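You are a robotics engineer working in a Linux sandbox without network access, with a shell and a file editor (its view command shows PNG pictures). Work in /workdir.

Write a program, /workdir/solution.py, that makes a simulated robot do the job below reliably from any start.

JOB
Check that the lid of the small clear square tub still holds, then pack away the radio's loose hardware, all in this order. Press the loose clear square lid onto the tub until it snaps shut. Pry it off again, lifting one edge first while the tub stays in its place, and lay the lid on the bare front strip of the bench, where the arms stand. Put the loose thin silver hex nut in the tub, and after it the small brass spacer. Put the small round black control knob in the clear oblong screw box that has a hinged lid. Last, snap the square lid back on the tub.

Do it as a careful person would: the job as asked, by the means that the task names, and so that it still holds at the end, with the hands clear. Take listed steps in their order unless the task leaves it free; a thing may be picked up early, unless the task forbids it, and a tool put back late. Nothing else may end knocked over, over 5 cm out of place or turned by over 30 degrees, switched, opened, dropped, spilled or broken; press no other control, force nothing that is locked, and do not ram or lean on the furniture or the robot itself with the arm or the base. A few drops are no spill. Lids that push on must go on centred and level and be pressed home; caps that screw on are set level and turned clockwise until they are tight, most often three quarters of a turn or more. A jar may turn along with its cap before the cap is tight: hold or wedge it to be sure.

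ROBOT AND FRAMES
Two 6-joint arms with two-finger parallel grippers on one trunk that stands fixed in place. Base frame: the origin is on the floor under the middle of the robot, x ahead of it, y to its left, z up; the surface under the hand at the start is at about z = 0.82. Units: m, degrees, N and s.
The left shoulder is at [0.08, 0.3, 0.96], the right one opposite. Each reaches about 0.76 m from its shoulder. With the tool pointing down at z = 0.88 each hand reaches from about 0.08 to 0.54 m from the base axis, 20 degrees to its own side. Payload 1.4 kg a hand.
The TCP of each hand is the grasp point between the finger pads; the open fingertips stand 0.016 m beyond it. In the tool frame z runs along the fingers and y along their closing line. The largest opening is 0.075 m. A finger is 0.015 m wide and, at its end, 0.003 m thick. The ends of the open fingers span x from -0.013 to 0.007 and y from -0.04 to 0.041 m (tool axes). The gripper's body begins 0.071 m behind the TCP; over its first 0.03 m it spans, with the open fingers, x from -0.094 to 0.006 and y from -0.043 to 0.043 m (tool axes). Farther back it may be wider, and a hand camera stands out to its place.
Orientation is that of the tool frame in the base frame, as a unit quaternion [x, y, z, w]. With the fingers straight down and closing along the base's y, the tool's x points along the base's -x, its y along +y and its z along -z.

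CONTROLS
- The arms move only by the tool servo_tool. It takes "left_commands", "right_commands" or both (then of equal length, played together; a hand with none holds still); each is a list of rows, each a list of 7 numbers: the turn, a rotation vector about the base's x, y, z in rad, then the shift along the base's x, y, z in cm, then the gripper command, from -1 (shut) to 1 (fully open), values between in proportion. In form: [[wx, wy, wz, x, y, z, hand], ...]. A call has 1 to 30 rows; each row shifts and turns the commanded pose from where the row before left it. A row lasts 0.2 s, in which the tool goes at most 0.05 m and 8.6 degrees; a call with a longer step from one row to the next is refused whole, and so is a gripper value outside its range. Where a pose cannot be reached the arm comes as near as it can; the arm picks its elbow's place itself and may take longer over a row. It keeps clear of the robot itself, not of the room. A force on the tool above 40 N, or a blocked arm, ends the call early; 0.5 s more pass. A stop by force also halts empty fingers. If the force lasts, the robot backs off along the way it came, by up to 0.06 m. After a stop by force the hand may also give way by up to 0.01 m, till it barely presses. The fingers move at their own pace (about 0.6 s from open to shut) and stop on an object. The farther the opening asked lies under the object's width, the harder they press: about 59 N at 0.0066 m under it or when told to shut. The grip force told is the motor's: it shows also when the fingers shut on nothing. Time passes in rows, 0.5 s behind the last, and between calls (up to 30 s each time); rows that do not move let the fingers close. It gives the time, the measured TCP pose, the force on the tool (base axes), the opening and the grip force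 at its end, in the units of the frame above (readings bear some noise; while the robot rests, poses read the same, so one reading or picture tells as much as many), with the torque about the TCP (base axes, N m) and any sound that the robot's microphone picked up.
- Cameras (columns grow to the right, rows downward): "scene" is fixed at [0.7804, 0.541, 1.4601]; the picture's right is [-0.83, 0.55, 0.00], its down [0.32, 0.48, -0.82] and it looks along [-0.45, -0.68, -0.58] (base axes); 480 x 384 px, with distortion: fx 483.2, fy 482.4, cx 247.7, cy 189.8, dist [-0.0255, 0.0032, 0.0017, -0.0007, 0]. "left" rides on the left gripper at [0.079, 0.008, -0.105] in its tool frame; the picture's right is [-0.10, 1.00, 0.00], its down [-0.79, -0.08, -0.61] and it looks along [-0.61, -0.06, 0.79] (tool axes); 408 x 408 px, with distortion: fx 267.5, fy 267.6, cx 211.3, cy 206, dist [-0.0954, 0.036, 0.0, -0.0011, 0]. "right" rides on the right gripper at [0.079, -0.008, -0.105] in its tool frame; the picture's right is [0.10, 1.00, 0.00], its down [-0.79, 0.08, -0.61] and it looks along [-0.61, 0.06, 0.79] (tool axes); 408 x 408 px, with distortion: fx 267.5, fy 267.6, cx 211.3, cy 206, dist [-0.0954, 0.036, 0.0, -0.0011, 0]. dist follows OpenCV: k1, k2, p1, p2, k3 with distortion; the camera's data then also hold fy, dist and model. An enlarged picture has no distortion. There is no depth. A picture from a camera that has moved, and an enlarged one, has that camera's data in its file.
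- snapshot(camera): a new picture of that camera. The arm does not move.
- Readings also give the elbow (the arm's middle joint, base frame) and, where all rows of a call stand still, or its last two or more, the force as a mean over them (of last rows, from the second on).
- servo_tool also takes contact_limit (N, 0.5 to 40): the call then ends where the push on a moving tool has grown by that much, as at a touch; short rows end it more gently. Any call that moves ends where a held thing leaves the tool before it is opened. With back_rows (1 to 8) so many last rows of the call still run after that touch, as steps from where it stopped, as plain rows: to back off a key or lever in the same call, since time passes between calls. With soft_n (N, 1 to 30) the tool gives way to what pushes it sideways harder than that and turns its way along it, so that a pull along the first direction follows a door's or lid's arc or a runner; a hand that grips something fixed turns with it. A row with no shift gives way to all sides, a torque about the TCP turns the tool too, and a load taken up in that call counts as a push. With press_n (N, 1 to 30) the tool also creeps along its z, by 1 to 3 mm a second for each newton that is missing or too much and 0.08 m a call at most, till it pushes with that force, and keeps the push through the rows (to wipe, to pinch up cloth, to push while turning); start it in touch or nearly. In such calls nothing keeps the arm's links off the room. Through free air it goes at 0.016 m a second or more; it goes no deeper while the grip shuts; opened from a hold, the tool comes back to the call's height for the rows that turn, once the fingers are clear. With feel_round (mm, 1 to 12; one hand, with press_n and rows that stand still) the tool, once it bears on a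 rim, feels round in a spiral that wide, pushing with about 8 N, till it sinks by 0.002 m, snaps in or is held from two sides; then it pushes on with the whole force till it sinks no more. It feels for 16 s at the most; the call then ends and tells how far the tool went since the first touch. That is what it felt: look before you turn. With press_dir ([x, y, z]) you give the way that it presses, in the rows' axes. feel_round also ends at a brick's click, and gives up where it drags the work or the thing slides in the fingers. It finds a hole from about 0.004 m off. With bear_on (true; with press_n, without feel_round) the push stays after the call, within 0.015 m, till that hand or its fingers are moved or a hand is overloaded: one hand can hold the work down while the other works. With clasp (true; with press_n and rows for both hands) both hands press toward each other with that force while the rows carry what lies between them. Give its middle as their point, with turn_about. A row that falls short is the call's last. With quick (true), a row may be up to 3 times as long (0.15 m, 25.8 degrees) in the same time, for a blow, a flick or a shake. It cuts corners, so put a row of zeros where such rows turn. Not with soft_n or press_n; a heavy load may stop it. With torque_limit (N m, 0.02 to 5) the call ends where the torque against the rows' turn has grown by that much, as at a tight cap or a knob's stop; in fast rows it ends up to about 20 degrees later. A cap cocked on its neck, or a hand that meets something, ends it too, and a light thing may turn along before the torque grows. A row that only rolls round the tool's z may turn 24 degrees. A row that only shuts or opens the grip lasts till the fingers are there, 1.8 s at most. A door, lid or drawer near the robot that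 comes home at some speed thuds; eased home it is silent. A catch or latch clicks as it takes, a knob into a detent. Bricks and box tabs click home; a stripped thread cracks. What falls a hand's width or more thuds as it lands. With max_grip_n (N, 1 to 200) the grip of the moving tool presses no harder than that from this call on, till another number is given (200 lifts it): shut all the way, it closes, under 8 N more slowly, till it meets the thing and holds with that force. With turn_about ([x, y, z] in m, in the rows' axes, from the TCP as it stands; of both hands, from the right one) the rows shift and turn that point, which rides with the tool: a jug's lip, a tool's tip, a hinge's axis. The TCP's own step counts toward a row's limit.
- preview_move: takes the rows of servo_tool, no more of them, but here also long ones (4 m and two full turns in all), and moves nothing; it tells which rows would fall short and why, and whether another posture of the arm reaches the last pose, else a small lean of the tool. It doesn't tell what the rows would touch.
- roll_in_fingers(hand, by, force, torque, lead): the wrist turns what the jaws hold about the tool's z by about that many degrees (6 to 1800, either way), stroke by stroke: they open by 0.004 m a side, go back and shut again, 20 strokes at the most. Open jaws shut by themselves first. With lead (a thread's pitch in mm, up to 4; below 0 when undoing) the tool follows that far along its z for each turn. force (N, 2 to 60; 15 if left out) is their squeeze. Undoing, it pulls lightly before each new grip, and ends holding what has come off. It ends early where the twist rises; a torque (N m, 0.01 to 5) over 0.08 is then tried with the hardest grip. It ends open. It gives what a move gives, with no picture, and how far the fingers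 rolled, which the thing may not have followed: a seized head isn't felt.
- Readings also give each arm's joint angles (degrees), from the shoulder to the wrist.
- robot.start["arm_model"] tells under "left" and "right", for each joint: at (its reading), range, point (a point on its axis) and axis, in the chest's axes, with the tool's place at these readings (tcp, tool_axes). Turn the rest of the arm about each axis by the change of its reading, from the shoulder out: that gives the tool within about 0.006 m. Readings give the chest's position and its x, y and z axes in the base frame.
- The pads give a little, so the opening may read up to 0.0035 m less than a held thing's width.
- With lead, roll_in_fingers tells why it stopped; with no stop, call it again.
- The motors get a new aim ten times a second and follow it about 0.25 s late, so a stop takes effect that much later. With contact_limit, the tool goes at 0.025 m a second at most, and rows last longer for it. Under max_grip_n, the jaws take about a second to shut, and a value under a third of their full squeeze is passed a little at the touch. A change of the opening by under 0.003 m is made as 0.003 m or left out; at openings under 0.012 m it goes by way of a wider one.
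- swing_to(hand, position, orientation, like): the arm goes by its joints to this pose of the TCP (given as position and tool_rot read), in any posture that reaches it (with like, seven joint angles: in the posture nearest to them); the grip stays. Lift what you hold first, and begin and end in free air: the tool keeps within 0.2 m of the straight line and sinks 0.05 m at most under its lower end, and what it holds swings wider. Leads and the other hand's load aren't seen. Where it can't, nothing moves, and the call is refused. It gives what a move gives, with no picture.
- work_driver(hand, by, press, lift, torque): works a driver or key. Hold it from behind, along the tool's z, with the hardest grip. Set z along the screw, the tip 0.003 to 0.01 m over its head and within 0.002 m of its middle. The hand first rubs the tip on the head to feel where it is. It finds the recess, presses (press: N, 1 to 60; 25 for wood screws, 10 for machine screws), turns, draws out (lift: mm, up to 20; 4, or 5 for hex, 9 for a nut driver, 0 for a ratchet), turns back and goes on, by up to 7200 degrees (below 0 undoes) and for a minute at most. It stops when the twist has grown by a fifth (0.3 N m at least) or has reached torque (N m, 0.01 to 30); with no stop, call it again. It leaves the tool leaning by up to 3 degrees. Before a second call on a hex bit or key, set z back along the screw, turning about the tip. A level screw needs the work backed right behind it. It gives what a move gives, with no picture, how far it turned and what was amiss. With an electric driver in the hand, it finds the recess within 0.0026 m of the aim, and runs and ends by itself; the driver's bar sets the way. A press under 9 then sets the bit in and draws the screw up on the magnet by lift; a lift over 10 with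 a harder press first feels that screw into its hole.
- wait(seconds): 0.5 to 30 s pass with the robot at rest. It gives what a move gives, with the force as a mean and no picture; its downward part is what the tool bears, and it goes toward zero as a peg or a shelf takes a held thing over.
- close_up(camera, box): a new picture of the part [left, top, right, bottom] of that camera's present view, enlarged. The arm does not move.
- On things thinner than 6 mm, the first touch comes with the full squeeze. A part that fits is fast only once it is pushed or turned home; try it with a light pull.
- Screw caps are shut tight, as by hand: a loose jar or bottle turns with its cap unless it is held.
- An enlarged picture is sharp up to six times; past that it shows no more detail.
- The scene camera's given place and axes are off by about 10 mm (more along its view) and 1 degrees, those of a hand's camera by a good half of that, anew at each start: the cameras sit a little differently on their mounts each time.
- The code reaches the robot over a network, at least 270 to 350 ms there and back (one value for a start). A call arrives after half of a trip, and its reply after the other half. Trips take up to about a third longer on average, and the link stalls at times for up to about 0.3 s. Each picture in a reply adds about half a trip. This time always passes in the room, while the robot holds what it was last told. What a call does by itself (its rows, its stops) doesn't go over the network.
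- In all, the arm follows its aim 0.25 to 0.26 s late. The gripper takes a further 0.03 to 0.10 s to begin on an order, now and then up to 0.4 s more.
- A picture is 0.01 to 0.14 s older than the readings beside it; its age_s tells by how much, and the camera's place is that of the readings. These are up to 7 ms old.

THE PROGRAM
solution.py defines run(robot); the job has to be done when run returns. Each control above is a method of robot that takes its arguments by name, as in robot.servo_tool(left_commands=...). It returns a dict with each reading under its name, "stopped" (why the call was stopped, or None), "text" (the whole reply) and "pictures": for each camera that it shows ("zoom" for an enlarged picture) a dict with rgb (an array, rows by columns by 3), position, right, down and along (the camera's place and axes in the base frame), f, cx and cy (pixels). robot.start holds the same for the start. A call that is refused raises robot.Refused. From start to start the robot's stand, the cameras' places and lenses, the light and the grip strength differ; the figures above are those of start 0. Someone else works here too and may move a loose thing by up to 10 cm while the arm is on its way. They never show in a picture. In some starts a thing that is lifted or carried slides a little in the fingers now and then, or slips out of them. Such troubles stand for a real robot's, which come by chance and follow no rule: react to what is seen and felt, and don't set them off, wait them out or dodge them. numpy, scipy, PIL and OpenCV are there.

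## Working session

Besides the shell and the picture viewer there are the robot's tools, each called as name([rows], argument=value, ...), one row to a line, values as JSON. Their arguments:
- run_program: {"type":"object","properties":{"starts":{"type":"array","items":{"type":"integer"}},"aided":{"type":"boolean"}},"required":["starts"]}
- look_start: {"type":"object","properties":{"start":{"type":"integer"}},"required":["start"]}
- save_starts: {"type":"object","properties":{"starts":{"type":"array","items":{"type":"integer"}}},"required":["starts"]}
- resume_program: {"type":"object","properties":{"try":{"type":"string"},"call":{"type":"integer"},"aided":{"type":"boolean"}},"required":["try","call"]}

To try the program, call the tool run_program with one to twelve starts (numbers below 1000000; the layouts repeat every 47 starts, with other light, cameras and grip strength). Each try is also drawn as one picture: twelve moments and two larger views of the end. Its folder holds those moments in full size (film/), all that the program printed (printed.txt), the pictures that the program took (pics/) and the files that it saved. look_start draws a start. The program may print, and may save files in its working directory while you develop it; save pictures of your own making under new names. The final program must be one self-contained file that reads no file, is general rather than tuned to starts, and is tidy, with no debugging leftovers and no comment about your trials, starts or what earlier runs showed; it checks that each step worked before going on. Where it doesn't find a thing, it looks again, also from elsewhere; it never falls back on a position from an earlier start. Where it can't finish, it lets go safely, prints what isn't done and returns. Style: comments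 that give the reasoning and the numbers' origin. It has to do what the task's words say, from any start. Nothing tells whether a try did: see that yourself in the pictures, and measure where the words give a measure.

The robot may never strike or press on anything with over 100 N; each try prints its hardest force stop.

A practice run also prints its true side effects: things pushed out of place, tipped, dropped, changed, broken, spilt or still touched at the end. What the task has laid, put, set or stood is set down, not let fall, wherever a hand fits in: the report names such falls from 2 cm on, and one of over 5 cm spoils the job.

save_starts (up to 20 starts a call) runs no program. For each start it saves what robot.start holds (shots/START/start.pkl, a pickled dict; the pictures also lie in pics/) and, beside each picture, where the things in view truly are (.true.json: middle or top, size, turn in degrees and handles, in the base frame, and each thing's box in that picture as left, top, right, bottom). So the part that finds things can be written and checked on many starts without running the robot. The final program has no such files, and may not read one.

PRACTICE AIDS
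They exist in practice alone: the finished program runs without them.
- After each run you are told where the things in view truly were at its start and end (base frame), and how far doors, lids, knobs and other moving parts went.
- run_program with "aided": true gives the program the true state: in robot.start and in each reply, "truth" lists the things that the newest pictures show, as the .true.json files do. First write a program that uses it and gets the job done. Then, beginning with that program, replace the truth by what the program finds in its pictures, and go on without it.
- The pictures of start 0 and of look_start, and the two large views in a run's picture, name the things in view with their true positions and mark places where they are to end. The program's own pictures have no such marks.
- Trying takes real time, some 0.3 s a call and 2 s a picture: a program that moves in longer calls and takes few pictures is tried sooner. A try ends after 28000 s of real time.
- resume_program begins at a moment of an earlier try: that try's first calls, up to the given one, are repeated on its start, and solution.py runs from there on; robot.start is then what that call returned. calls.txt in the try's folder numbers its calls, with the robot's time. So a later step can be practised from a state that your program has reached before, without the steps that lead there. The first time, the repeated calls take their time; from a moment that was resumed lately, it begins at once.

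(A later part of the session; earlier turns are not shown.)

View /workdir/m0.png

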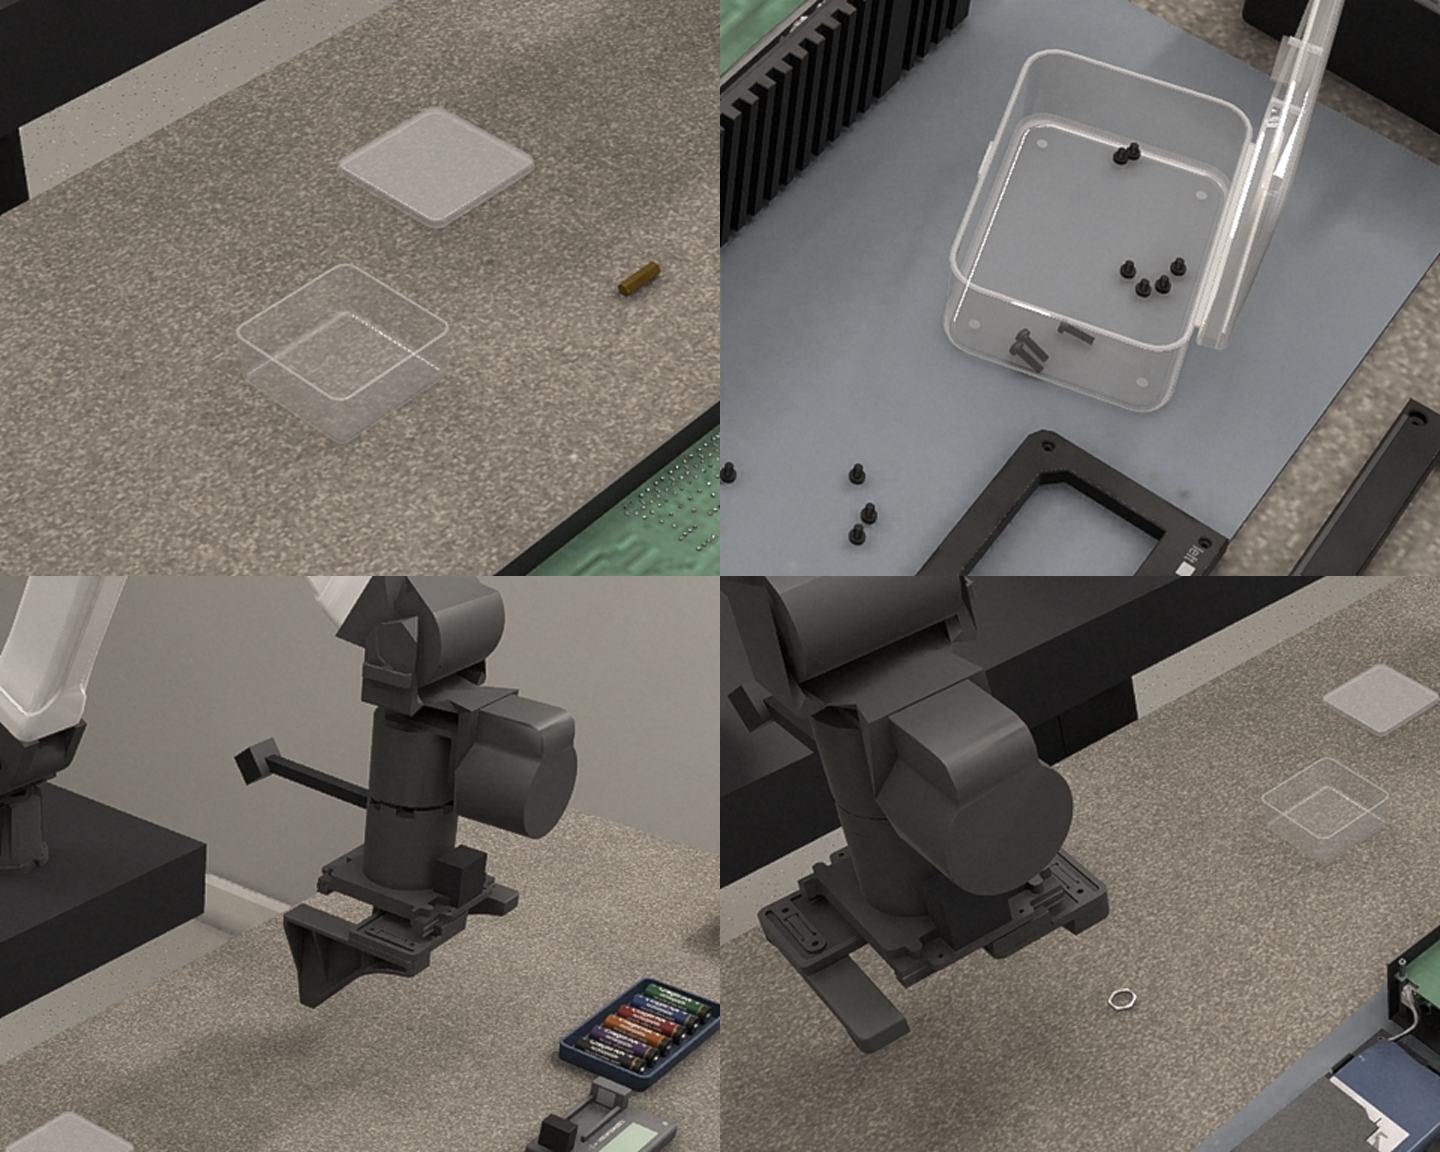

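View /workdir/m1.png

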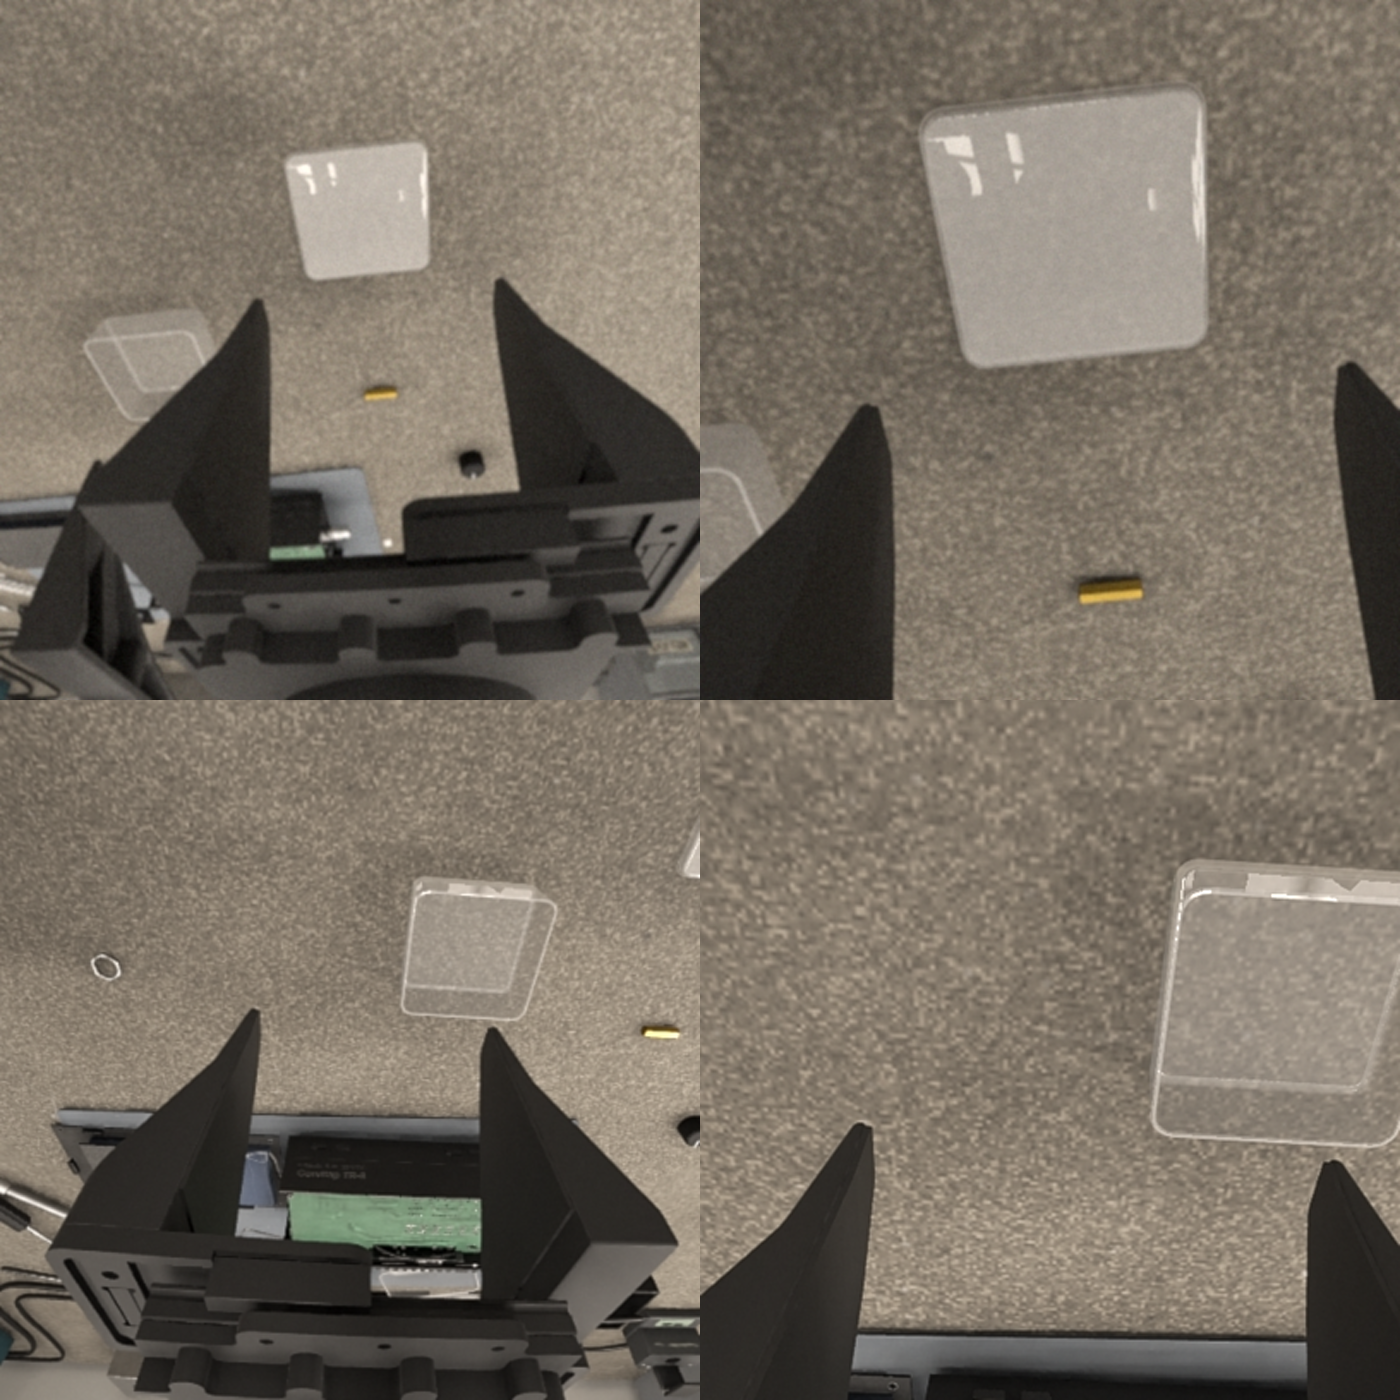

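```bash
cd /workdir; cat > base0.py <<'E'
import numpy as np, pickle
from scipy.spatial.transform import Rotation as Rot
LOG=[]
DOWN=np.diag([-1.,1,-1])
def Rz(d): return Rot.from_euler('z',d,degrees=True).as_matrix()
def Ry(d): return Rot.from_euler('y',d,degrees=True).as_matrix()
def Rx(d): return Rot.from_euler('x',d,degrees=True).as_matrix()
def proj(p,X):
    d=np.array(X)-p['position']; z=d@p['along']
    return p['cx']+p['f']*(d@p['right'])/z, p['cy']+p['f']*(d@p['down'])/z
class B:
    def __init__(s,robot):
        s.robot=robot; s.r=robot.start; LOG.append(('start',{},robot.start))
        s.cmd={h:s.pose(h) for h in('left','right')}; s.g={'left':1,'right':1}
    def pose(s,h): return np.array(s.r[h+'_position']),Rot.from_quat(s.r[h+'_tool_rot']).as_matrix()
    def call(s,name,**k):
        r=getattr(s.robot,name)(**k); LOG.append((name,k,r))
        if 'left_position' in r: s.r=r
        return r
    def go(s,h,p,R=None,g=None,step=0.025,**k):
        p0,R0=s.cmd[h]; p=np.array(p,float); R=R0 if R is None else R
        if g is not None: s.g[h]=g
        w=Rot.from_matrix(R@R0.T).as_rotvec(); d=p-p0
        n=int(max(1,np.ceil(np.linalg.norm(d)/step),np.ceil(np.linalg.norm(w)/0.1)))
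        rows=[list(w/n)+list(d*100/n)+[s.g[h]]]*n
        for i in range(0,n,30): r=s.call('servo_tool',**{h+'_commands':rows[i:i+30]},**k)
        s.cmd[h]=(p,R)
        q,Q=s.pose(h)
        print(f"{r['time_s']:.1f} {h} cmd {np.round(p,4)} off {np.round((q-p)*1e3,1)} rot {np.round(Rot.from_matrix(Q@R.T).as_rotvec(degrees=True),1)} F {r[h+'_wrist_force']} gap {r[h+'_finger_gap']} {r['stopped']}")
        return r
    def save(s): pickle.dump(LOG,open('log.pkl','wb'))
E
cat base0.py > solution.py; cat >> solution.py <<'E'
def run(robot):
    b=B(robot)
    for h in ('left','right'):
        b.call('snapshot',camera=h)
        for g in (1,0.3,-0.4,-1):
            b.go(h,b.cmd[h][0],g=g)
            b.call('close_up',camera=h,box=[104,80,304,280])
        b.go(h,b.cmd[h][0],g=1)
    h='right'
    for ax in range(3):
        for sg in [1]*6+[-1]*6:
            p=b.cmd[h][0].copy(); p[ax]+=sg*0.001
            b.go(h,p)
    for h,sy in (('right',-1),('left',1)):
        for (x,y,z,yaw,tilt) in [(0.4,0.3,0.93,0,0),(0.4,0.22,0.93,0,0),(0.34,0.2,0.93,0,0),(0.36,0.12,0.93,0,0),(0.42,0.08,0.93,0,0),(0.42,0.02,0.9,0,0),(0.38,-0.04,0.9,0,0),(0.38,0.0,0.9,-30,0),(0.40,0.04,0.9,-60,0),(0.40,0.04,0.9,-90,0),(0.42,0.04,0.92,-60,20),(0.44,0.08,0.92,-30,20),(0.44,0.15,0.9,0,-15),(0.42,0.18,0.88,30,0),(0.42,0.22,0.86,0,0),(0.4,0.3,0.9,0,0)]:
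            b.go(h,(x,y*sy,z),Rz(yaw*sy)@Ry(-tilt)@DOWN)
            b.call('snapshot',camera=h)
    b.save()
E
```

```text
(no output)
```

run_program(starts=[4,9], aided=true)

```text
start 4: the program ran to its end; ended at 129 s after 120 calls; force stops 0; side effects: none; picture: runs/006_start4/film.png
truly, at the start (base frame, m): clear nut tub middle [0.42, -0.04, 0.832], turned -90.0 degrees; thin hex nut middle [0.445, -0.22, 0.821], turned -90.0 degrees; brass spacer middle [0.465, 0.08, 0.823], turned -90.0 degrees; spare control knob middle [0.54, 0.14, 0.827], turned -90.0 degrees; clear screw box middle [0.723, -0.014, 0.834], turned -72.0 degrees; tester's sliding jaw middle [0.584, 0.286, 0.842], slid to -0.0 (shut 0.0, open 0.006); black AA cell middle [0.555, 0.41, 0.829], turned 2.0 degrees; purple AA cell middle [0.555, 0.43, 0.829], turned 0.0 degrees; cell tester middle [0.599, 0.32, 0.833], turned -90.0 degrees; orange AA cell middle [0.555, 0.45, 0.829], turned -2.0 degrees; blue cell tray middle [0.555, 0.46, 0.827], turned -90.0 degrees; battery pack middle [0.605, -0.207, 0.829], turned -89.0 degrees; red AA cell middle [0.555, 0.47, 0.829], turned 2.0 degrees; clear tub lid middle [0.35, 0.08, 0.822], turned -90.0 degrees; back cover middle [0.61, -0.216, 0.824], turned -89.0 degrees; blue AA cell middle [0.555, 0.49, 0.829], turned 0.0 degrees
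truly, at the end (base frame, m): clear nut tub middle [0.42, -0.04, 0.832], turned -90.0 degrees; thin hex nut middle [0.445, -0.22, 0.821], turned -90.0 degrees; brass spacer middle [0.465, 0.08, 0.823], turned -90.0 degrees; spare control knob middle [0.54, 0.14, 0.827], turned -90.0 degrees; clear screw box middle [0.723, -0.014, 0.834], turned -72.0 degrees; tester's sliding jaw middle [0.584, 0.286, 0.842], slid to -0.0 (shut 0.0, open 0.006); black AA cell middle [0.555, 0.41, 0.829], turned 2.0 degrees; cell tester middle [0.599, 0.32, 0.833], turned -90.0 degrees; clear tub lid middle [0.35, 0.08, 0.822], turned -90.0 degrees; purple AA cell middle [0.555, 0.43, 0.829], turned 0.0 degrees; battery pack middle [0.605, -0.207, 0.829], turned -89.0 degrees; back cover middle [0.61, -0.216, 0.824], turned -89.0 degrees; orange AA cell middle [0.555, 0.45, 0.829], turned -2.0 degrees; white battery wire middle [0.582, -0.134, 0.842]; black battery wire middle [0.584, -0.134, 0.843]; blue cell tray middle [0.555, 0.46, 0.827], turned -90.0 degrees
truly, parts that move: tester's sliding jaw slides from 0 (shut) to 6 (open) mm: -0 at the start, -0 to -0 on the way, -0 at the end
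ght cmd [ 0.4  -0.04  0.9 ] off [ 0.1 -2.5 -5.7] rot [-0.7  0.7 -0.4] F [0.9, 0.3, -1.3] gap 0.075 None
78.9 right cmd [ 0.42 -0.04  0.92] off [-0.5  0.1 -4.4] rot [-0.8  0.5  0.4] F [0.6, 2.0, 0.4] gap 0.075 None
81.5 right cmd [ 0.44 -0.08  0.92] off [-1.2  2.1 -4.2] rot [-0.3  0.8  1.1] F [0.8, 1.2, -1.2] gap 0.075 None
84.2 right cmd [ 0.44 -0.15  0.9 ] off [-0.4 14.6  7.3] rot [ 2.3 -8.1  7. ] F [-5.2, -1.7, -1.3] gap 0.075 None
86.8 right cmd [ 0.42 -0.18  0.88] off [-1.2 15.6  0.5] rot [-3.  -6.   7.2] F [6.6, 3.5, -0.7] gap 0.075 None
89.3 right cmd [ 0.42 -0.22  0.86] off [-0.6 13.6  2.4] rot [ 0.1 -6.8  6.4] F [1.8, 0.4, 0.1] gap 0.075 None
91.4 right cmd [ 0.4 -0.3  0.9] off [ 1.6 14.5  1.2] rot [ 0.1 -7.1  6.3] F [4.8, 0.6, -0.1] gap 0.075 None
93.2 left cmd [0.4  0.3  0.93] off [-1.5  1.8 -5.4] rot [ 0.2  0.8 -0.1] F [-1.5, -0.4, -1.5] gap 0.075 None
95.4 left cmd [0.4  0.22 0.93] off [-0.6  0.8  1.4] rot [-0.1 -0.6 -0.2] F [-3.9, 1.7, -1.0] gap 0.075 None
97.3 left cmd [0.34 0.2  0.93] off [ 1.6 -0.1 -1.6] rot [ 0.   0.3 -0.1] F [6.0, -0.5, 1.7] gap 0.075 None
99.6 left cmd [0.36 0.12 0.93] off [-0.5  1.2  1.1] rot [-0.6 -0.1 -0.2] F [-7.1, 3.7, -2.1] gap 0.075 None
101.5 left cmd [0.42 0.08 0.93] off [0.9 1.1 1.2] rot [-0.6 -0.2 -0.2] F [-9.9, 6.4, -2.8] gap 0.075 None
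103.5 left cmd [0.42 0.02 0.9 ] off [0.5 2.  3.3] rot [-0.7 -0.1 -0.2] F [-9.0, 7.2, -3.0] gap 0.075 None
105.5 left cmd [ 0.38 -0.04  0.9 ] off [-0.7 -0.7  3.5] rot [-0.8  0.  -0.2] F [-5.5, 6.6, -2.0] gap 0.075 None
108.0 left cmd [0.38 0.   0.9 ] off [-3.5 -2.3 -5.9] rot [ 0.4  1.  -0. ] F [5.8, -6.0, 0.7] gap 0.075 None
110.6 left cmd [0.4  0.04 0.9 ] off [-1.4 -0.9 -5.1] rot [0.4 0.7 0.3] F [6.4, -5.8, 1.5] gap 0.075 None
113.1 left cmd [0.4  0.04 0.9 ] off [ 0.4  3.  -5.2] rot [0.5 0.8 0.4] F [-0.7, 1.8, -2.1] gap 0.075 None
116.1 left cmd [0.42 0.04 0.92] off [-0.7 -0.6 -3.8] rot [ 1.   0.5 -0.7] F [4.6, -4.8, 0.7] gap 0.075 None
118.6 left cmd [0.44 0.08 0.92] off [-1.5 -1.2 -3.9] rot [ 0.2  0.7 -1. ] F [4.4, -3.0, 1.0] gap 0.075 None
121.4 left cmd [0.44 0.15 0.9 ] off [ -1.8 -14.1   6. ] rot [-1.7 -7.6 -6.6] F [-7.9, 2.9, -1.7] gap 0.075 None
123.9 left cmd [0.42 0.18 0.88] off [ -1.8 -14.7   0.5] rot [ 3.  -5.6 -6.7] F [1.8, -0.7, 0.4] gap 0.075 None
126.5 left cmd [0.42 0.22 0.86] off [ -1.7 -14.3   2.3] rot [-0.1 -6.5 -6.3] F [4.2, -2.6, 0.9] gap 0.075 None
128.7 left cmd [0.4 0.3 0.9] off [  0.3 -15.6   1. ] rot [ 0.  -7.1 -6.1] F [6.6, -1.9, 0.5] gap 0.075 None

start 9: the program ran to its end; ended at 130 s after 120 calls; force stops 0; side effects: none; picture: runs/006_start9/film.png
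truly, at the start (base frame, m): clear nut tub middle [0.42, -0.04, 0.832], turned -90.0 degrees; brass spacer middle [0.465, 0.08, 0.823], turned -90.0 degrees; spare control knob middle [0.54, 0.14, 0.827], turned -90.0 degrees; clear screw box middle [0.723, -0.014, 0.834], turned -72.0 degrees; tester's sliding jaw middle [0.584, 0.286, 0.842], slid to -0.0 (shut 0.0, open 0.006); cell tester middle [0.599, 0.32, 0.833], turned -90.0 degrees; orange AA cell middle [0.555, 0.45, 0.829], turned -2.0 degrees; blue cell tray middle [0.555, 0.46, 0.827], turned -90.0 degrees; clear tub lid middle [0.35, 0.08, 0.822], turned -90.0 degrees; battery pack middle [0.605, -0.207, 0.829], turned -89.0 degrees; back cover middle [0.61, -0.216, 0.824], turned -89.0 degrees; red AA cell middle [0.555, 0.47, 0.829], turned 2.0 degrees; blue AA cell middle [0.555, 0.49, 0.829], turned 0.0 degrees; green AA cell middle [0.555, 0.51, 0.829], turned -2.0 degrees; precision screwdriver middle [0.685, -0.316, 0.825], turned -131.0 degrees; small hex driver middle [0.693, -0.372, 0.826], turned -154.0 degrees
truly, at the end (base frame, m): clear nut tub middle [0.42, -0.04, 0.832], turned -90.0 degrees; thin hex nut middle [0.445, -0.22, 0.821], turned -90.0 degrees; brass spacer middle [0.465, 0.08, 0.823], turned -90.0 degrees; spare control knob middle [0.54, 0.14, 0.827], turned -90.0 degrees; clear screw box middle [0.723, -0.014, 0.834], turned -72.0 degrees; tester's sliding jaw middle [0.584, 0.286, 0.842], slid to -0.0 (shut 0.0, open 0.006); black AA cell middle [0.555, 0.41, 0.829], turned 2.0 degrees; cell tester middle [0.599, 0.32, 0.833], turned -90.0 degrees; purple AA cell middle [0.555, 0.43, 0.829], turned 0.0 degrees; clear tub lid middle [0.35, 0.08, 0.822], turned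 -90.0 degrees; battery pack middle [0.605, -0.207, 0.829], turned -89.0 degrees; back cover middle [0.61, -0.216, 0.824], turned -89.0 degrees; orange AA cell middle [0.555, 0.45, 0.829], turned -2.0 degrees; blue cell tray middle [0.555, 0.46, 0.827], turned -90.0 degrees; red AA cell middle [0.555, 0.47, 0.829], turned 2.0 degrees; blue AA cell middle [0.555, 0.49, 0.829], turned 0.0 degrees
truly, parts that move: tester's sliding jaw slides from 0 (shut) to 6 (open) mm: -0 at the start, -0 to -0 on the way, -0 at the end
9 ] off [ 1.3 -1.8 -5.3] rot [-0.6  0.6 -0.6] F [5.2, 3.8, 0.5] gap 0.0746 None
79.8 right cmd [ 0.42 -0.04  0.92] off [-0.4 -0.4 -4.1] rot [-0.6  0.3  0.3] F [4.7, 3.3, 0.1] gap 0.0746 None
82.5 right cmd [ 0.44 -0.08  0.92] off [-1.1  1.2 -3.9] rot [-0.4  0.7  0.6] F [1.6, 0.2, 0.6] gap 0.0746 None
85.2 right cmd [ 0.44 -0.15  0.9 ] off [-1.6 12.8  6.3] rot [ 1.7 -7.6  6.5] F [-7.3, -3.1, -1.9] gap 0.0746 None
87.8 right cmd [ 0.42 -0.18  0.88] off [-0.2 15.2  1.9] rot [-3.4 -5.9  6.8] F [6.2, 2.3, 0.1] gap 0.0746 None
90.4 right cmd [ 0.42 -0.22  0.86] off [-1.2 14.9  0.9] rot [-0.2 -6.7  6. ] F [3.8, 2.7, -0.2] gap 0.0746 None
92.5 right cmd [ 0.4 -0.3  0.9] off [ 3.4 14.2  2.8] rot [-0.2 -7.5  5.7] F [3.0, 1.4, -0.2] gap 0.0746 None
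94.3 left cmd [0.4  0.3  0.93] off [-2.   0.9 -4.6] rot [ 0.3  1.  -0.1] F [-0.1, 0.2, -1.5] gap 0.0749 None
96.4 left cmd [0.4  0.22 0.93] off [-2.2  1.3  1.4] rot [ 0.1 -0.3  0. ] F [-6.6, 2.6, -2.7] gap 0.0749 None
98.3 left cmd [0.34 0.2  0.93] off [ 0.8  0.6 -0.2] rot [0.2 0.5 0. ] F [6.1, -1.7, 1.0] gap 0.0749 None
100.5 left cmd [0.36 0.12 0.93] off [-0.3  1.6  0.3] rot [-0.3 -0.3  0. ] F [-4.5, 2.2, -0.9] gap 0.0749 None
102.5 left cmd [0.42 0.08 0.93] off [0.4 0.6 1.8] rot [-0.3 -0.2  0.1] F [-11.2, 6.2, -2.0] gap 0.0749 None
104.4 left cmd [0.42 0.02 0.9 ] off [-1.5 -0.3  4.3] rot [-0.3 -0.2  0. ] F [-10.5, 8.9, -3.5] gap 0.0749 None
106.4 left cmd [ 0.38 -0.04  0.9 ] off [-1.3 -0.8  3.4] rot [-0.5 -0.1  0. ] F [-7.1, 8.1, -2.2] gap 0.0749 None
108.9 left cmd [0.38 0.   0.9 ] off [-1.3 -0.6 -6.3] rot [0.7 0.7 0.3] F [1.4, -2.6, 0.0] gap 0.0749 None
111.5 left cmd [0.4  0.04 0.9 ] off [-1.8 -1.5 -5.2] rot [0.5 0.5 0.1] F [9.6, -7.9, 1.1] gap 0.0749 None
114.1 left cmd [0.4  0.04 0.9 ] off [ 1.7  1.3 -4.9] rot [0.5 0.5 0.6] F [9.2, -7.1, 1.2] gap 0.0749 None
116.9 left cmd [0.42 0.04 0.92] off [ 0.2  0.2 -4. ] rot [ 0.8  0.5 -0.3] F [8.3, -5.1, 1.3] gap 0.0749 None
119.4 left cmd [0.44 0.08 0.92] off [-1.4 -0.9 -5.3] rot [ 0.3  0.7 -0.2] F [-0.1, 0.4, -0.9] gap 0.0749 None
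122.3 left cmd [0.44 0.15 0.9 ] off [ -0.7 -15.    6.7] rot [-2.  -8.  -6.5] F [-13.4, 4.5, -2.4] gap 0.0749 None
124.8 left cmd [0.42 0.18 0.88] off [ -0.3 -16.5   1.3] rot [ 3.4 -5.9 -6.8] F [7.3, -4.4, -0.1] gap 0.0749 None
127.5 left cmd [0.42 0.22 0.86] off [ -0.6 -13.8   1.9] rot [ 0.  -6.9 -6.5] F [0.1, -0.8, -0.7] gap 0.0749 None
129.6 left cmd [0.4 0.3 0.9] off [  0.5 -14.3   0.9] rot [ 0.1 -7.3 -6.3] F [4.6, -0.7, -0.8] gap 0.0749 None
```

```bash
cd /workdir; head -62 runs/006_start4/printed.txt | cut -c1-150; python3 - <<'E'
import pickle
L=pickle.load(open('runs/006_start4/log.pkl','rb'))
for n,k,r in L:
    if n=='servo_tool' and 84<r['time_s']<85: print(r['text'])
E
```

```text
1.4 left cmd [0.3973 0.303  0.8858] off [0.  0.2 0. ] rot [0. 0. 0.] F [0.0, 0.0, 0.4] gap 0.075 None
3.1 left cmd [0.3973 0.303  0.8858] off [0.  0.3 0. ] rot [-0.  -0.   0.1] F [-0.7, -0.7, 0.3] gap 0.049 None
4.9 left cmd [0.3973 0.303  0.8858] off [0.  0.4 0. ] rot [-0.  -0.   0.1] F [0.3, -1.0, -0.3] gap 0.0229 None
6.6 left cmd [0.3973 0.303  0.8858] off [0.  0.4 0. ] rot [-0.  -0.   0.1] F [-0.4, 0.2, -0.4] gap 0.0 None
8.6 left cmd [0.3973 0.303  0.8858] off [0.  0.4 0. ] rot [-0.  -0.   0.1] F [0.4, 0.5, -0.1] gap 0.075 None
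10.1 right cmd [ 0.3977 -0.3031  0.8846] off [ 0.  -0.3  0. ] rot [0. 0. 0.] F [0.4, -0.4, 1.0] gap 0.075 None
11.8 right cmd [ 0.3977 -0.3031  0.8846] off [ 0.  -0.4  0. ] rot [0. 0. 0.] F [-0.2, 0.3, 0.5] gap 0.049 None
13.5 right cmd [ 0.3977 -0.3031  0.8846] off [ 0.  -0.5  0. ] rot [ 0.  -0.  -0.1] F [-0.1, 0.0, -0.5] gap 0.0229 None
15.2 right cmd [ 0.3977 -0.3031  0.8846] off [ 0.  -0.5  0. ] rot [ 0.  -0.  -0.1] F [-0.3, 0.5, 0.5] gap 0.0 None
17.2 right cmd [ 0.3977 -0.3031  0.8846] off [-0.1 -0.7 -0.1] rot [ 0.  -0.  -0.1] F [1.1, -0.2, 0.2] gap 0.075 None
18.2 right cmd [ 0.3987 -0.3031  0.8846] off [-1.1 -0.5 -0.1] rot [ 0.   0.1 -0.1] F [-3.6, 0.3, -0.6] gap 0.075 None
19.3 right cmd [ 0.3997 -0.3031  0.8846] off [-2.  -0.5 -0.1] rot [ 0.  -0.  -0.1] F [-2.0, 0.2, -0.2] gap 0.075 None
20.3 right cmd [ 0.4007 -0.3031  0.8846] off [-0.7 -0.1  1.2] rot [ 0.1 -0.2  0. ] F [-4.6, 0.6, -0.2] gap 0.075 None
21.3 right cmd [ 0.4017 -0.3031  0.8846] off [-0.8 -0.4  1.8] rot [ 0.1 -0.2 -0.1] F [-4.0, -0.3, -1.0] gap 0.075 None
22.4 right cmd [ 0.4027 -0.3031  0.8846] off [-0.4  0.3  1. ] rot [ 0.1 -0.2  0. ] F [-5.0, -0.2, -0.1] gap 0.075 None
23.4 right cmd [ 0.4037 -0.3031  0.8846] off [-0.3 -0.3  1.4] rot [ 0.1 -0.3 -0.1] F [-3.4, -0.2, -0.4] gap 0.075 None
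24.5 right cmd [ 0.4027 -0.3031  0.8846] off [0.8 0.1 1.5] rot [ 0.1 -0.3  0. ] F [-2.8, -0.2, 0.3] gap 0.075 None
25.6 right cmd [ 0.4017 -0.3031  0.8846] off [ 2.  -0.2  1.5] rot [ 0.1 -0.3 -0.1] F [1.8, 0.5, 0.9] gap 0.075 None
26.6 right cmd [ 0.4007 -0.3031  0.8846] off [ 1.9 -0.7  1.1] rot [ 0.1 -0.2 -0.1] F [5.6, 0.5, 0.4] gap 0.075 None
27.7 right cmd [ 0.3997 -0.3031  0.8846] off [ 1.  -0.2 -0.2] rot [ 0.   0.1 -0.1] F [4.4, 0.4, -0.6] gap 0.075 None
28.8 right cmd [ 0.3987 -0.3031  0.8846] off [ 1.9 -0.2 -0.2] rot [ 0.   0.1 -0.1] F [2.7, 0.1, 0.4] gap 0.075 None
29.8 right cmd [ 0.3977 -0.3031  0.8846] off [ 1.7 -0.1 -1.2] rot [ 0.1  0.3 -0. ] F [3.7, -0.2, -0.1] gap 0.075 None
30.8 right cmd [ 0.3977 -0.3021  0.8846] off [ 0.  -0.5 -2.3] rot [ 0.1  0.6 -0. ] F [1.4, -0.7, 0.3] gap 0.075 None
31.9 right cmd [ 0.3977 -0.3011  0.8846] off [-0.1 -0.8 -2.4] rot [ 0.1  0.6 -0.1] F [1.6, -1.3, -0.7] gap 0.075 None
33.0 right cmd [ 0.3977 -0.3001  0.8846] off [-0.1 -1.5 -2.4] rot [ 0.1  0.6 -0.1] F [1.1, -0.7, 0.2] gap 0.075 None
34.0 right cmd [ 0.3977 -0.2991  0.8846] off [ 0.1 -2.4 -2.5] rot [ 0.1  0.5 -0.1] F [2.7, -1.4, 0.0] gap 0.075 None
35.1 right cmd [ 0.3977 -0.2981  0.8846] off [ 0.1 -2.2 -2.6] rot [ 0.1  0.5 -0. ] F [3.8, -0.9, 0.0] gap 0.075 None
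36.1 right cmd [ 0.3977 -0.2971  0.8846] off [ 0.  -2.  -2.4] rot [ 0.1  0.5 -0. ] F [4.1, 0.0, -0.2] gap 0.075 None
37.2 right cmd [ 0.3977 -0.2981  0.8846] off [-0.1 -1.5 -2.4] rot [ 0.   0.7 -0.1] F [3.5, -0.1, -1.0] gap 0.075 None
38.2 right cmd [ 0.3977 -0.2991  0.8846] off [ 0.  -0.9 -2.4] rot [ 0.1  0.6 -0.1] F [3.4, -0.1, 0.0] gap 0.075 None
39.2 right cmd [ 0.3977 -0.3001  0.8846] off [-0.1 -0.5 -2.4] rot [ 0.1  0.6 -0.2] F [3.7, -0.4, 0.0] gap 0.075 None
40.3 right cmd [ 0.3977 -0.3011  0.8846] off [-0.1  0.  -2.9] rot [ 0.1  0.6 -0.2] F [3.3, 0.6, 0.9] gap 0.075 None
41.3 right cmd [ 0.3977 -0.3021  0.8846] off [-0.3  1.1 -2.7] rot [ 0.1  0.7 -0.2] F [3.5, 0.6, 0.4] gap 0.075 None
42.3 right cmd [ 0.3977 -0.3031  0.8846] off [-0.3  1.8 -2.8] rot [ 0.1  0.7 -0.2] F [2.5, -0.2, 0.2] gap 0.075 None
43.4 right cmd [ 0.3977 -0.3031  0.8856] off [-0.4  1.6 -3.7] rot [ 0.1  0.7 -0.2] F [1.6, 0.6, -1.4] gap 0.075 None
44.4 right cmd [ 0.3977 -0.3031  0.8866] off [-0.5  1.5 -4. ] rot [ 0.1  0.7 -0.2] F [3.4, 1.8, -1.1] gap 0.075 None
45.5 right cmd [ 0.3977 -0.3031  0.8876] off [-0.7  1.5 -4.8] rot [ 0.1  0.7 -0.2] F [3.0, 0.0, -0.3] gap 0.075 None
46.5 right cmd [ 0.3977 -0.3031  0.8886] off [-1.3  1.5 -5.5] rot [ 0.1  0.7 -0.2] F [-0.6, 0.4, -1.3] gap 0.075 None
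47.6 right cmd [ 0.3977 -0.3031  0.8896] off [-1.6  1.5 -5.8] rot [ 0.1  0.8 -0.2] F [0.2, -0.1, -2.0] gap 0.075 None
48.6 right cmd [ 0.3977 -0.3031  0.8906] off [-2.   1.3 -6.3] rot [ 0.1  1.  -0.3] F [-1.4, 0.6, -2.5] gap 0.075 None
49.7 right cmd [ 0.3977 -0.3031  0.8896] off [-1.7  1.5 -5.3] rot [ 0.   0.9 -0.2] F [1.2, 1.0, -1.8] gap 0.075 None
50.7 right cmd [ 0.3977 -0.3031  0.8886] off [-1.6  1.5 -4.3] rot [ 0.   0.9 -0.2] F [0.7, -0.3, 0.1] gap 0.075 None
51.8 right cmd [ 0.3977 -0.3031  0.8876] off [-1.2  1.1 -3.3] rot [ 0.   0.8 -0.3] F [5.9, 0.8, -0.1] gap 0.075 None
52.8 right cmd [ 0.3977 -0.3031  0.8866] off [-0.8  1.4 -2.6] rot [ 0.1  0.7 -0.3] F [3.0, 0.4, 0.5] gap 0.075 None
53.9 right cmd [ 0.3977 -0.3031  0.8856] off [-0.2  1.3 -1.8] rot [ 0.1  0.6 -0.3] F [3.9, 2.0, 0.6] gap 0.075 None
55.1 right cmd [ 0.3977 -0.3031  0.8846] off [-0.2  1.1 -2. ] rot [ 0.1  0.6 -0.3] F [3.4, 0.6, 0.2] gap 0.075 None
56.3 right cmd [ 0.4  -0.3   0.93] off [-1.8 -0.2 -5.9] rot [-0.2  1.   0.1] F [-3.8, -0.6, -3.0] gap 0.075 None
58.5 right cmd [ 0.4  -0.22  0.93] off [-1.1 -2.3  2.7] rot [ 0.  -0.6  0.3] F [-2.5, -1.7, -0.2] gap 0.075 None
60.5 right cmd [ 0.34 -0.2   0.93] off [ 0.9 -0.8 -0.8] rot [-0.2  0.5  0.3] F [5.5, 0.4, 1.7] gap 0.075 None
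62.6 right cmd [ 0.36 -0.12  0.93] off [-1.  -1.1  2. ] rot [ 0.3 -0.2  0. ] F [-5.8, -3.0, -1.1] gap 0.075 None
64.6 right cmd [ 0.42 -0.08  0.93] off [ 0.6 -1.5  2.8] rot [ 0.3 -0.3 -0.1] F [-8.8, -5.1, -4.2] gap 0.075 None
66.5 right cmd [ 0.42 -0.02  0.9 ] off [0.3 0.3 4.8] rot [ 0.5 -0.2  0. ] F [-9.9, -7.2, -1.9] gap 0.075 None
68.7 right cmd [0.38 0.04 0.9 ] off [1.7 1.4 2.3] rot [ 0.8 -0.3  0.1] F [6.5, 4.9, 2.3] gap 0.075 None
71.2 right cmd [ 0.38 -0.    0.9 ] off [-2.   1.4 -6. ] rot [-0.5  0.7  0.1] F [-0.1, 2.0, -0.9] gap 0.075 None
73.7 right cmd [ 0.4  -0.04  0.9 ] off [-2.3  0.7 -4.8] rot [-0.5  0.6 -0.3] F [8.7, 7.8, 0.5] gap 0.075 None
76.2 right cmd [ 0.4  -0.04  0.9 ] off [ 0.1 -2.5 -5.7] rot [-0.7  0.7 -0.4] F [0.9, 0.3, -1.3] gap 0.075 None
78.9 right cmd [ 0.42 -0.04  0.92] off [-0.5  0.1 -4.4] rot [-0.8  0.5  0.4] F [0.6, 2.0, 0.4] gap 0.075 None
81.5 right cmd [ 0.44 -0.08  0.92] off [-1.2  2.1 -4.2] rot [-0.3  0.8  1.1] F [0.8, 1.2, -1.2] gap 0.075 None
84.2 right cmd [ 0.44 -0.15  0.9 ] off [-0.4 14.6  7.3] rot [ 2.3 -8.1  7. ] F [-5.2, -1.7, -1.3] gap 0.075 None
86.8 right cmd [ 0.42 -0.18  0.88] off [-1.2 15.6  0.5] rot [-3.  -6.   7.2] F [6.6, 3.5, -0.7] gap 0.075 None
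89.3 right cmd [ 0.42 -0.22  0.86] off [-0.6 13.6  2.4] rot [ 0.1 -6.8  6.4] F [1.8, 0.4, 0.1] gap 0.075 None
91.4 right cmd [ 0.4 -0.3  0.9] off [ 1.6 14.5  1.2] rot [ 0.1 -7.1  6.3] F [4.8, 0.6, -0.1] gap 0.075 None
time_s: 84.2
left_position: [0.3974, 0.3032, 0.8859]
left_tool_rot: [0.0, 1.0, 0.004, 0.002]
left_wrist_force: [-0.1, -0.1, 0.4]
left_wrist_torque: [0.0, 0.01, -0.05]
left_finger_gap: 0.075
left_grip_force: 0.1
left_joint angles: [-0.3, 26.6, 0.0, 93.2, 60.0, 90.4, -0.3]
left_elbow: [0.1979, 0.3009, 1.1958]
right_position: [0.4396, -0.1354, 0.9073]
right_tool_rot: [-0.063, 0.996, 0.012, -0.06]
right_wrist_force: [-5.2, -1.7, -1.3]
right_wrist_torque: [-0.04, -0.04, 0.04]
right_finger_gap: 0.075
right_grip_force: 0.0
right_joint angles: [20.7, 52.7, 0.0, 46.3, 87.2, 86.7, 13.4]
right_elbow: [0.2751, -0.219, 1.1199]
right hand out of reach, approached as far as the arm can: row 7 (row 7: joint 4 at its end (1 is at the shoulder); short by 0.005 m and 4.0 degrees)
right joints allow a turn about the tool's z of: [100.0, -130.0]
chest position: [0.0001, -0.0, 0.9601]
chest axes: [[1.0, 0.0, 0.0], [0.0, 1.0, 0.0], [0.0, 0.0, 1.0]]
```

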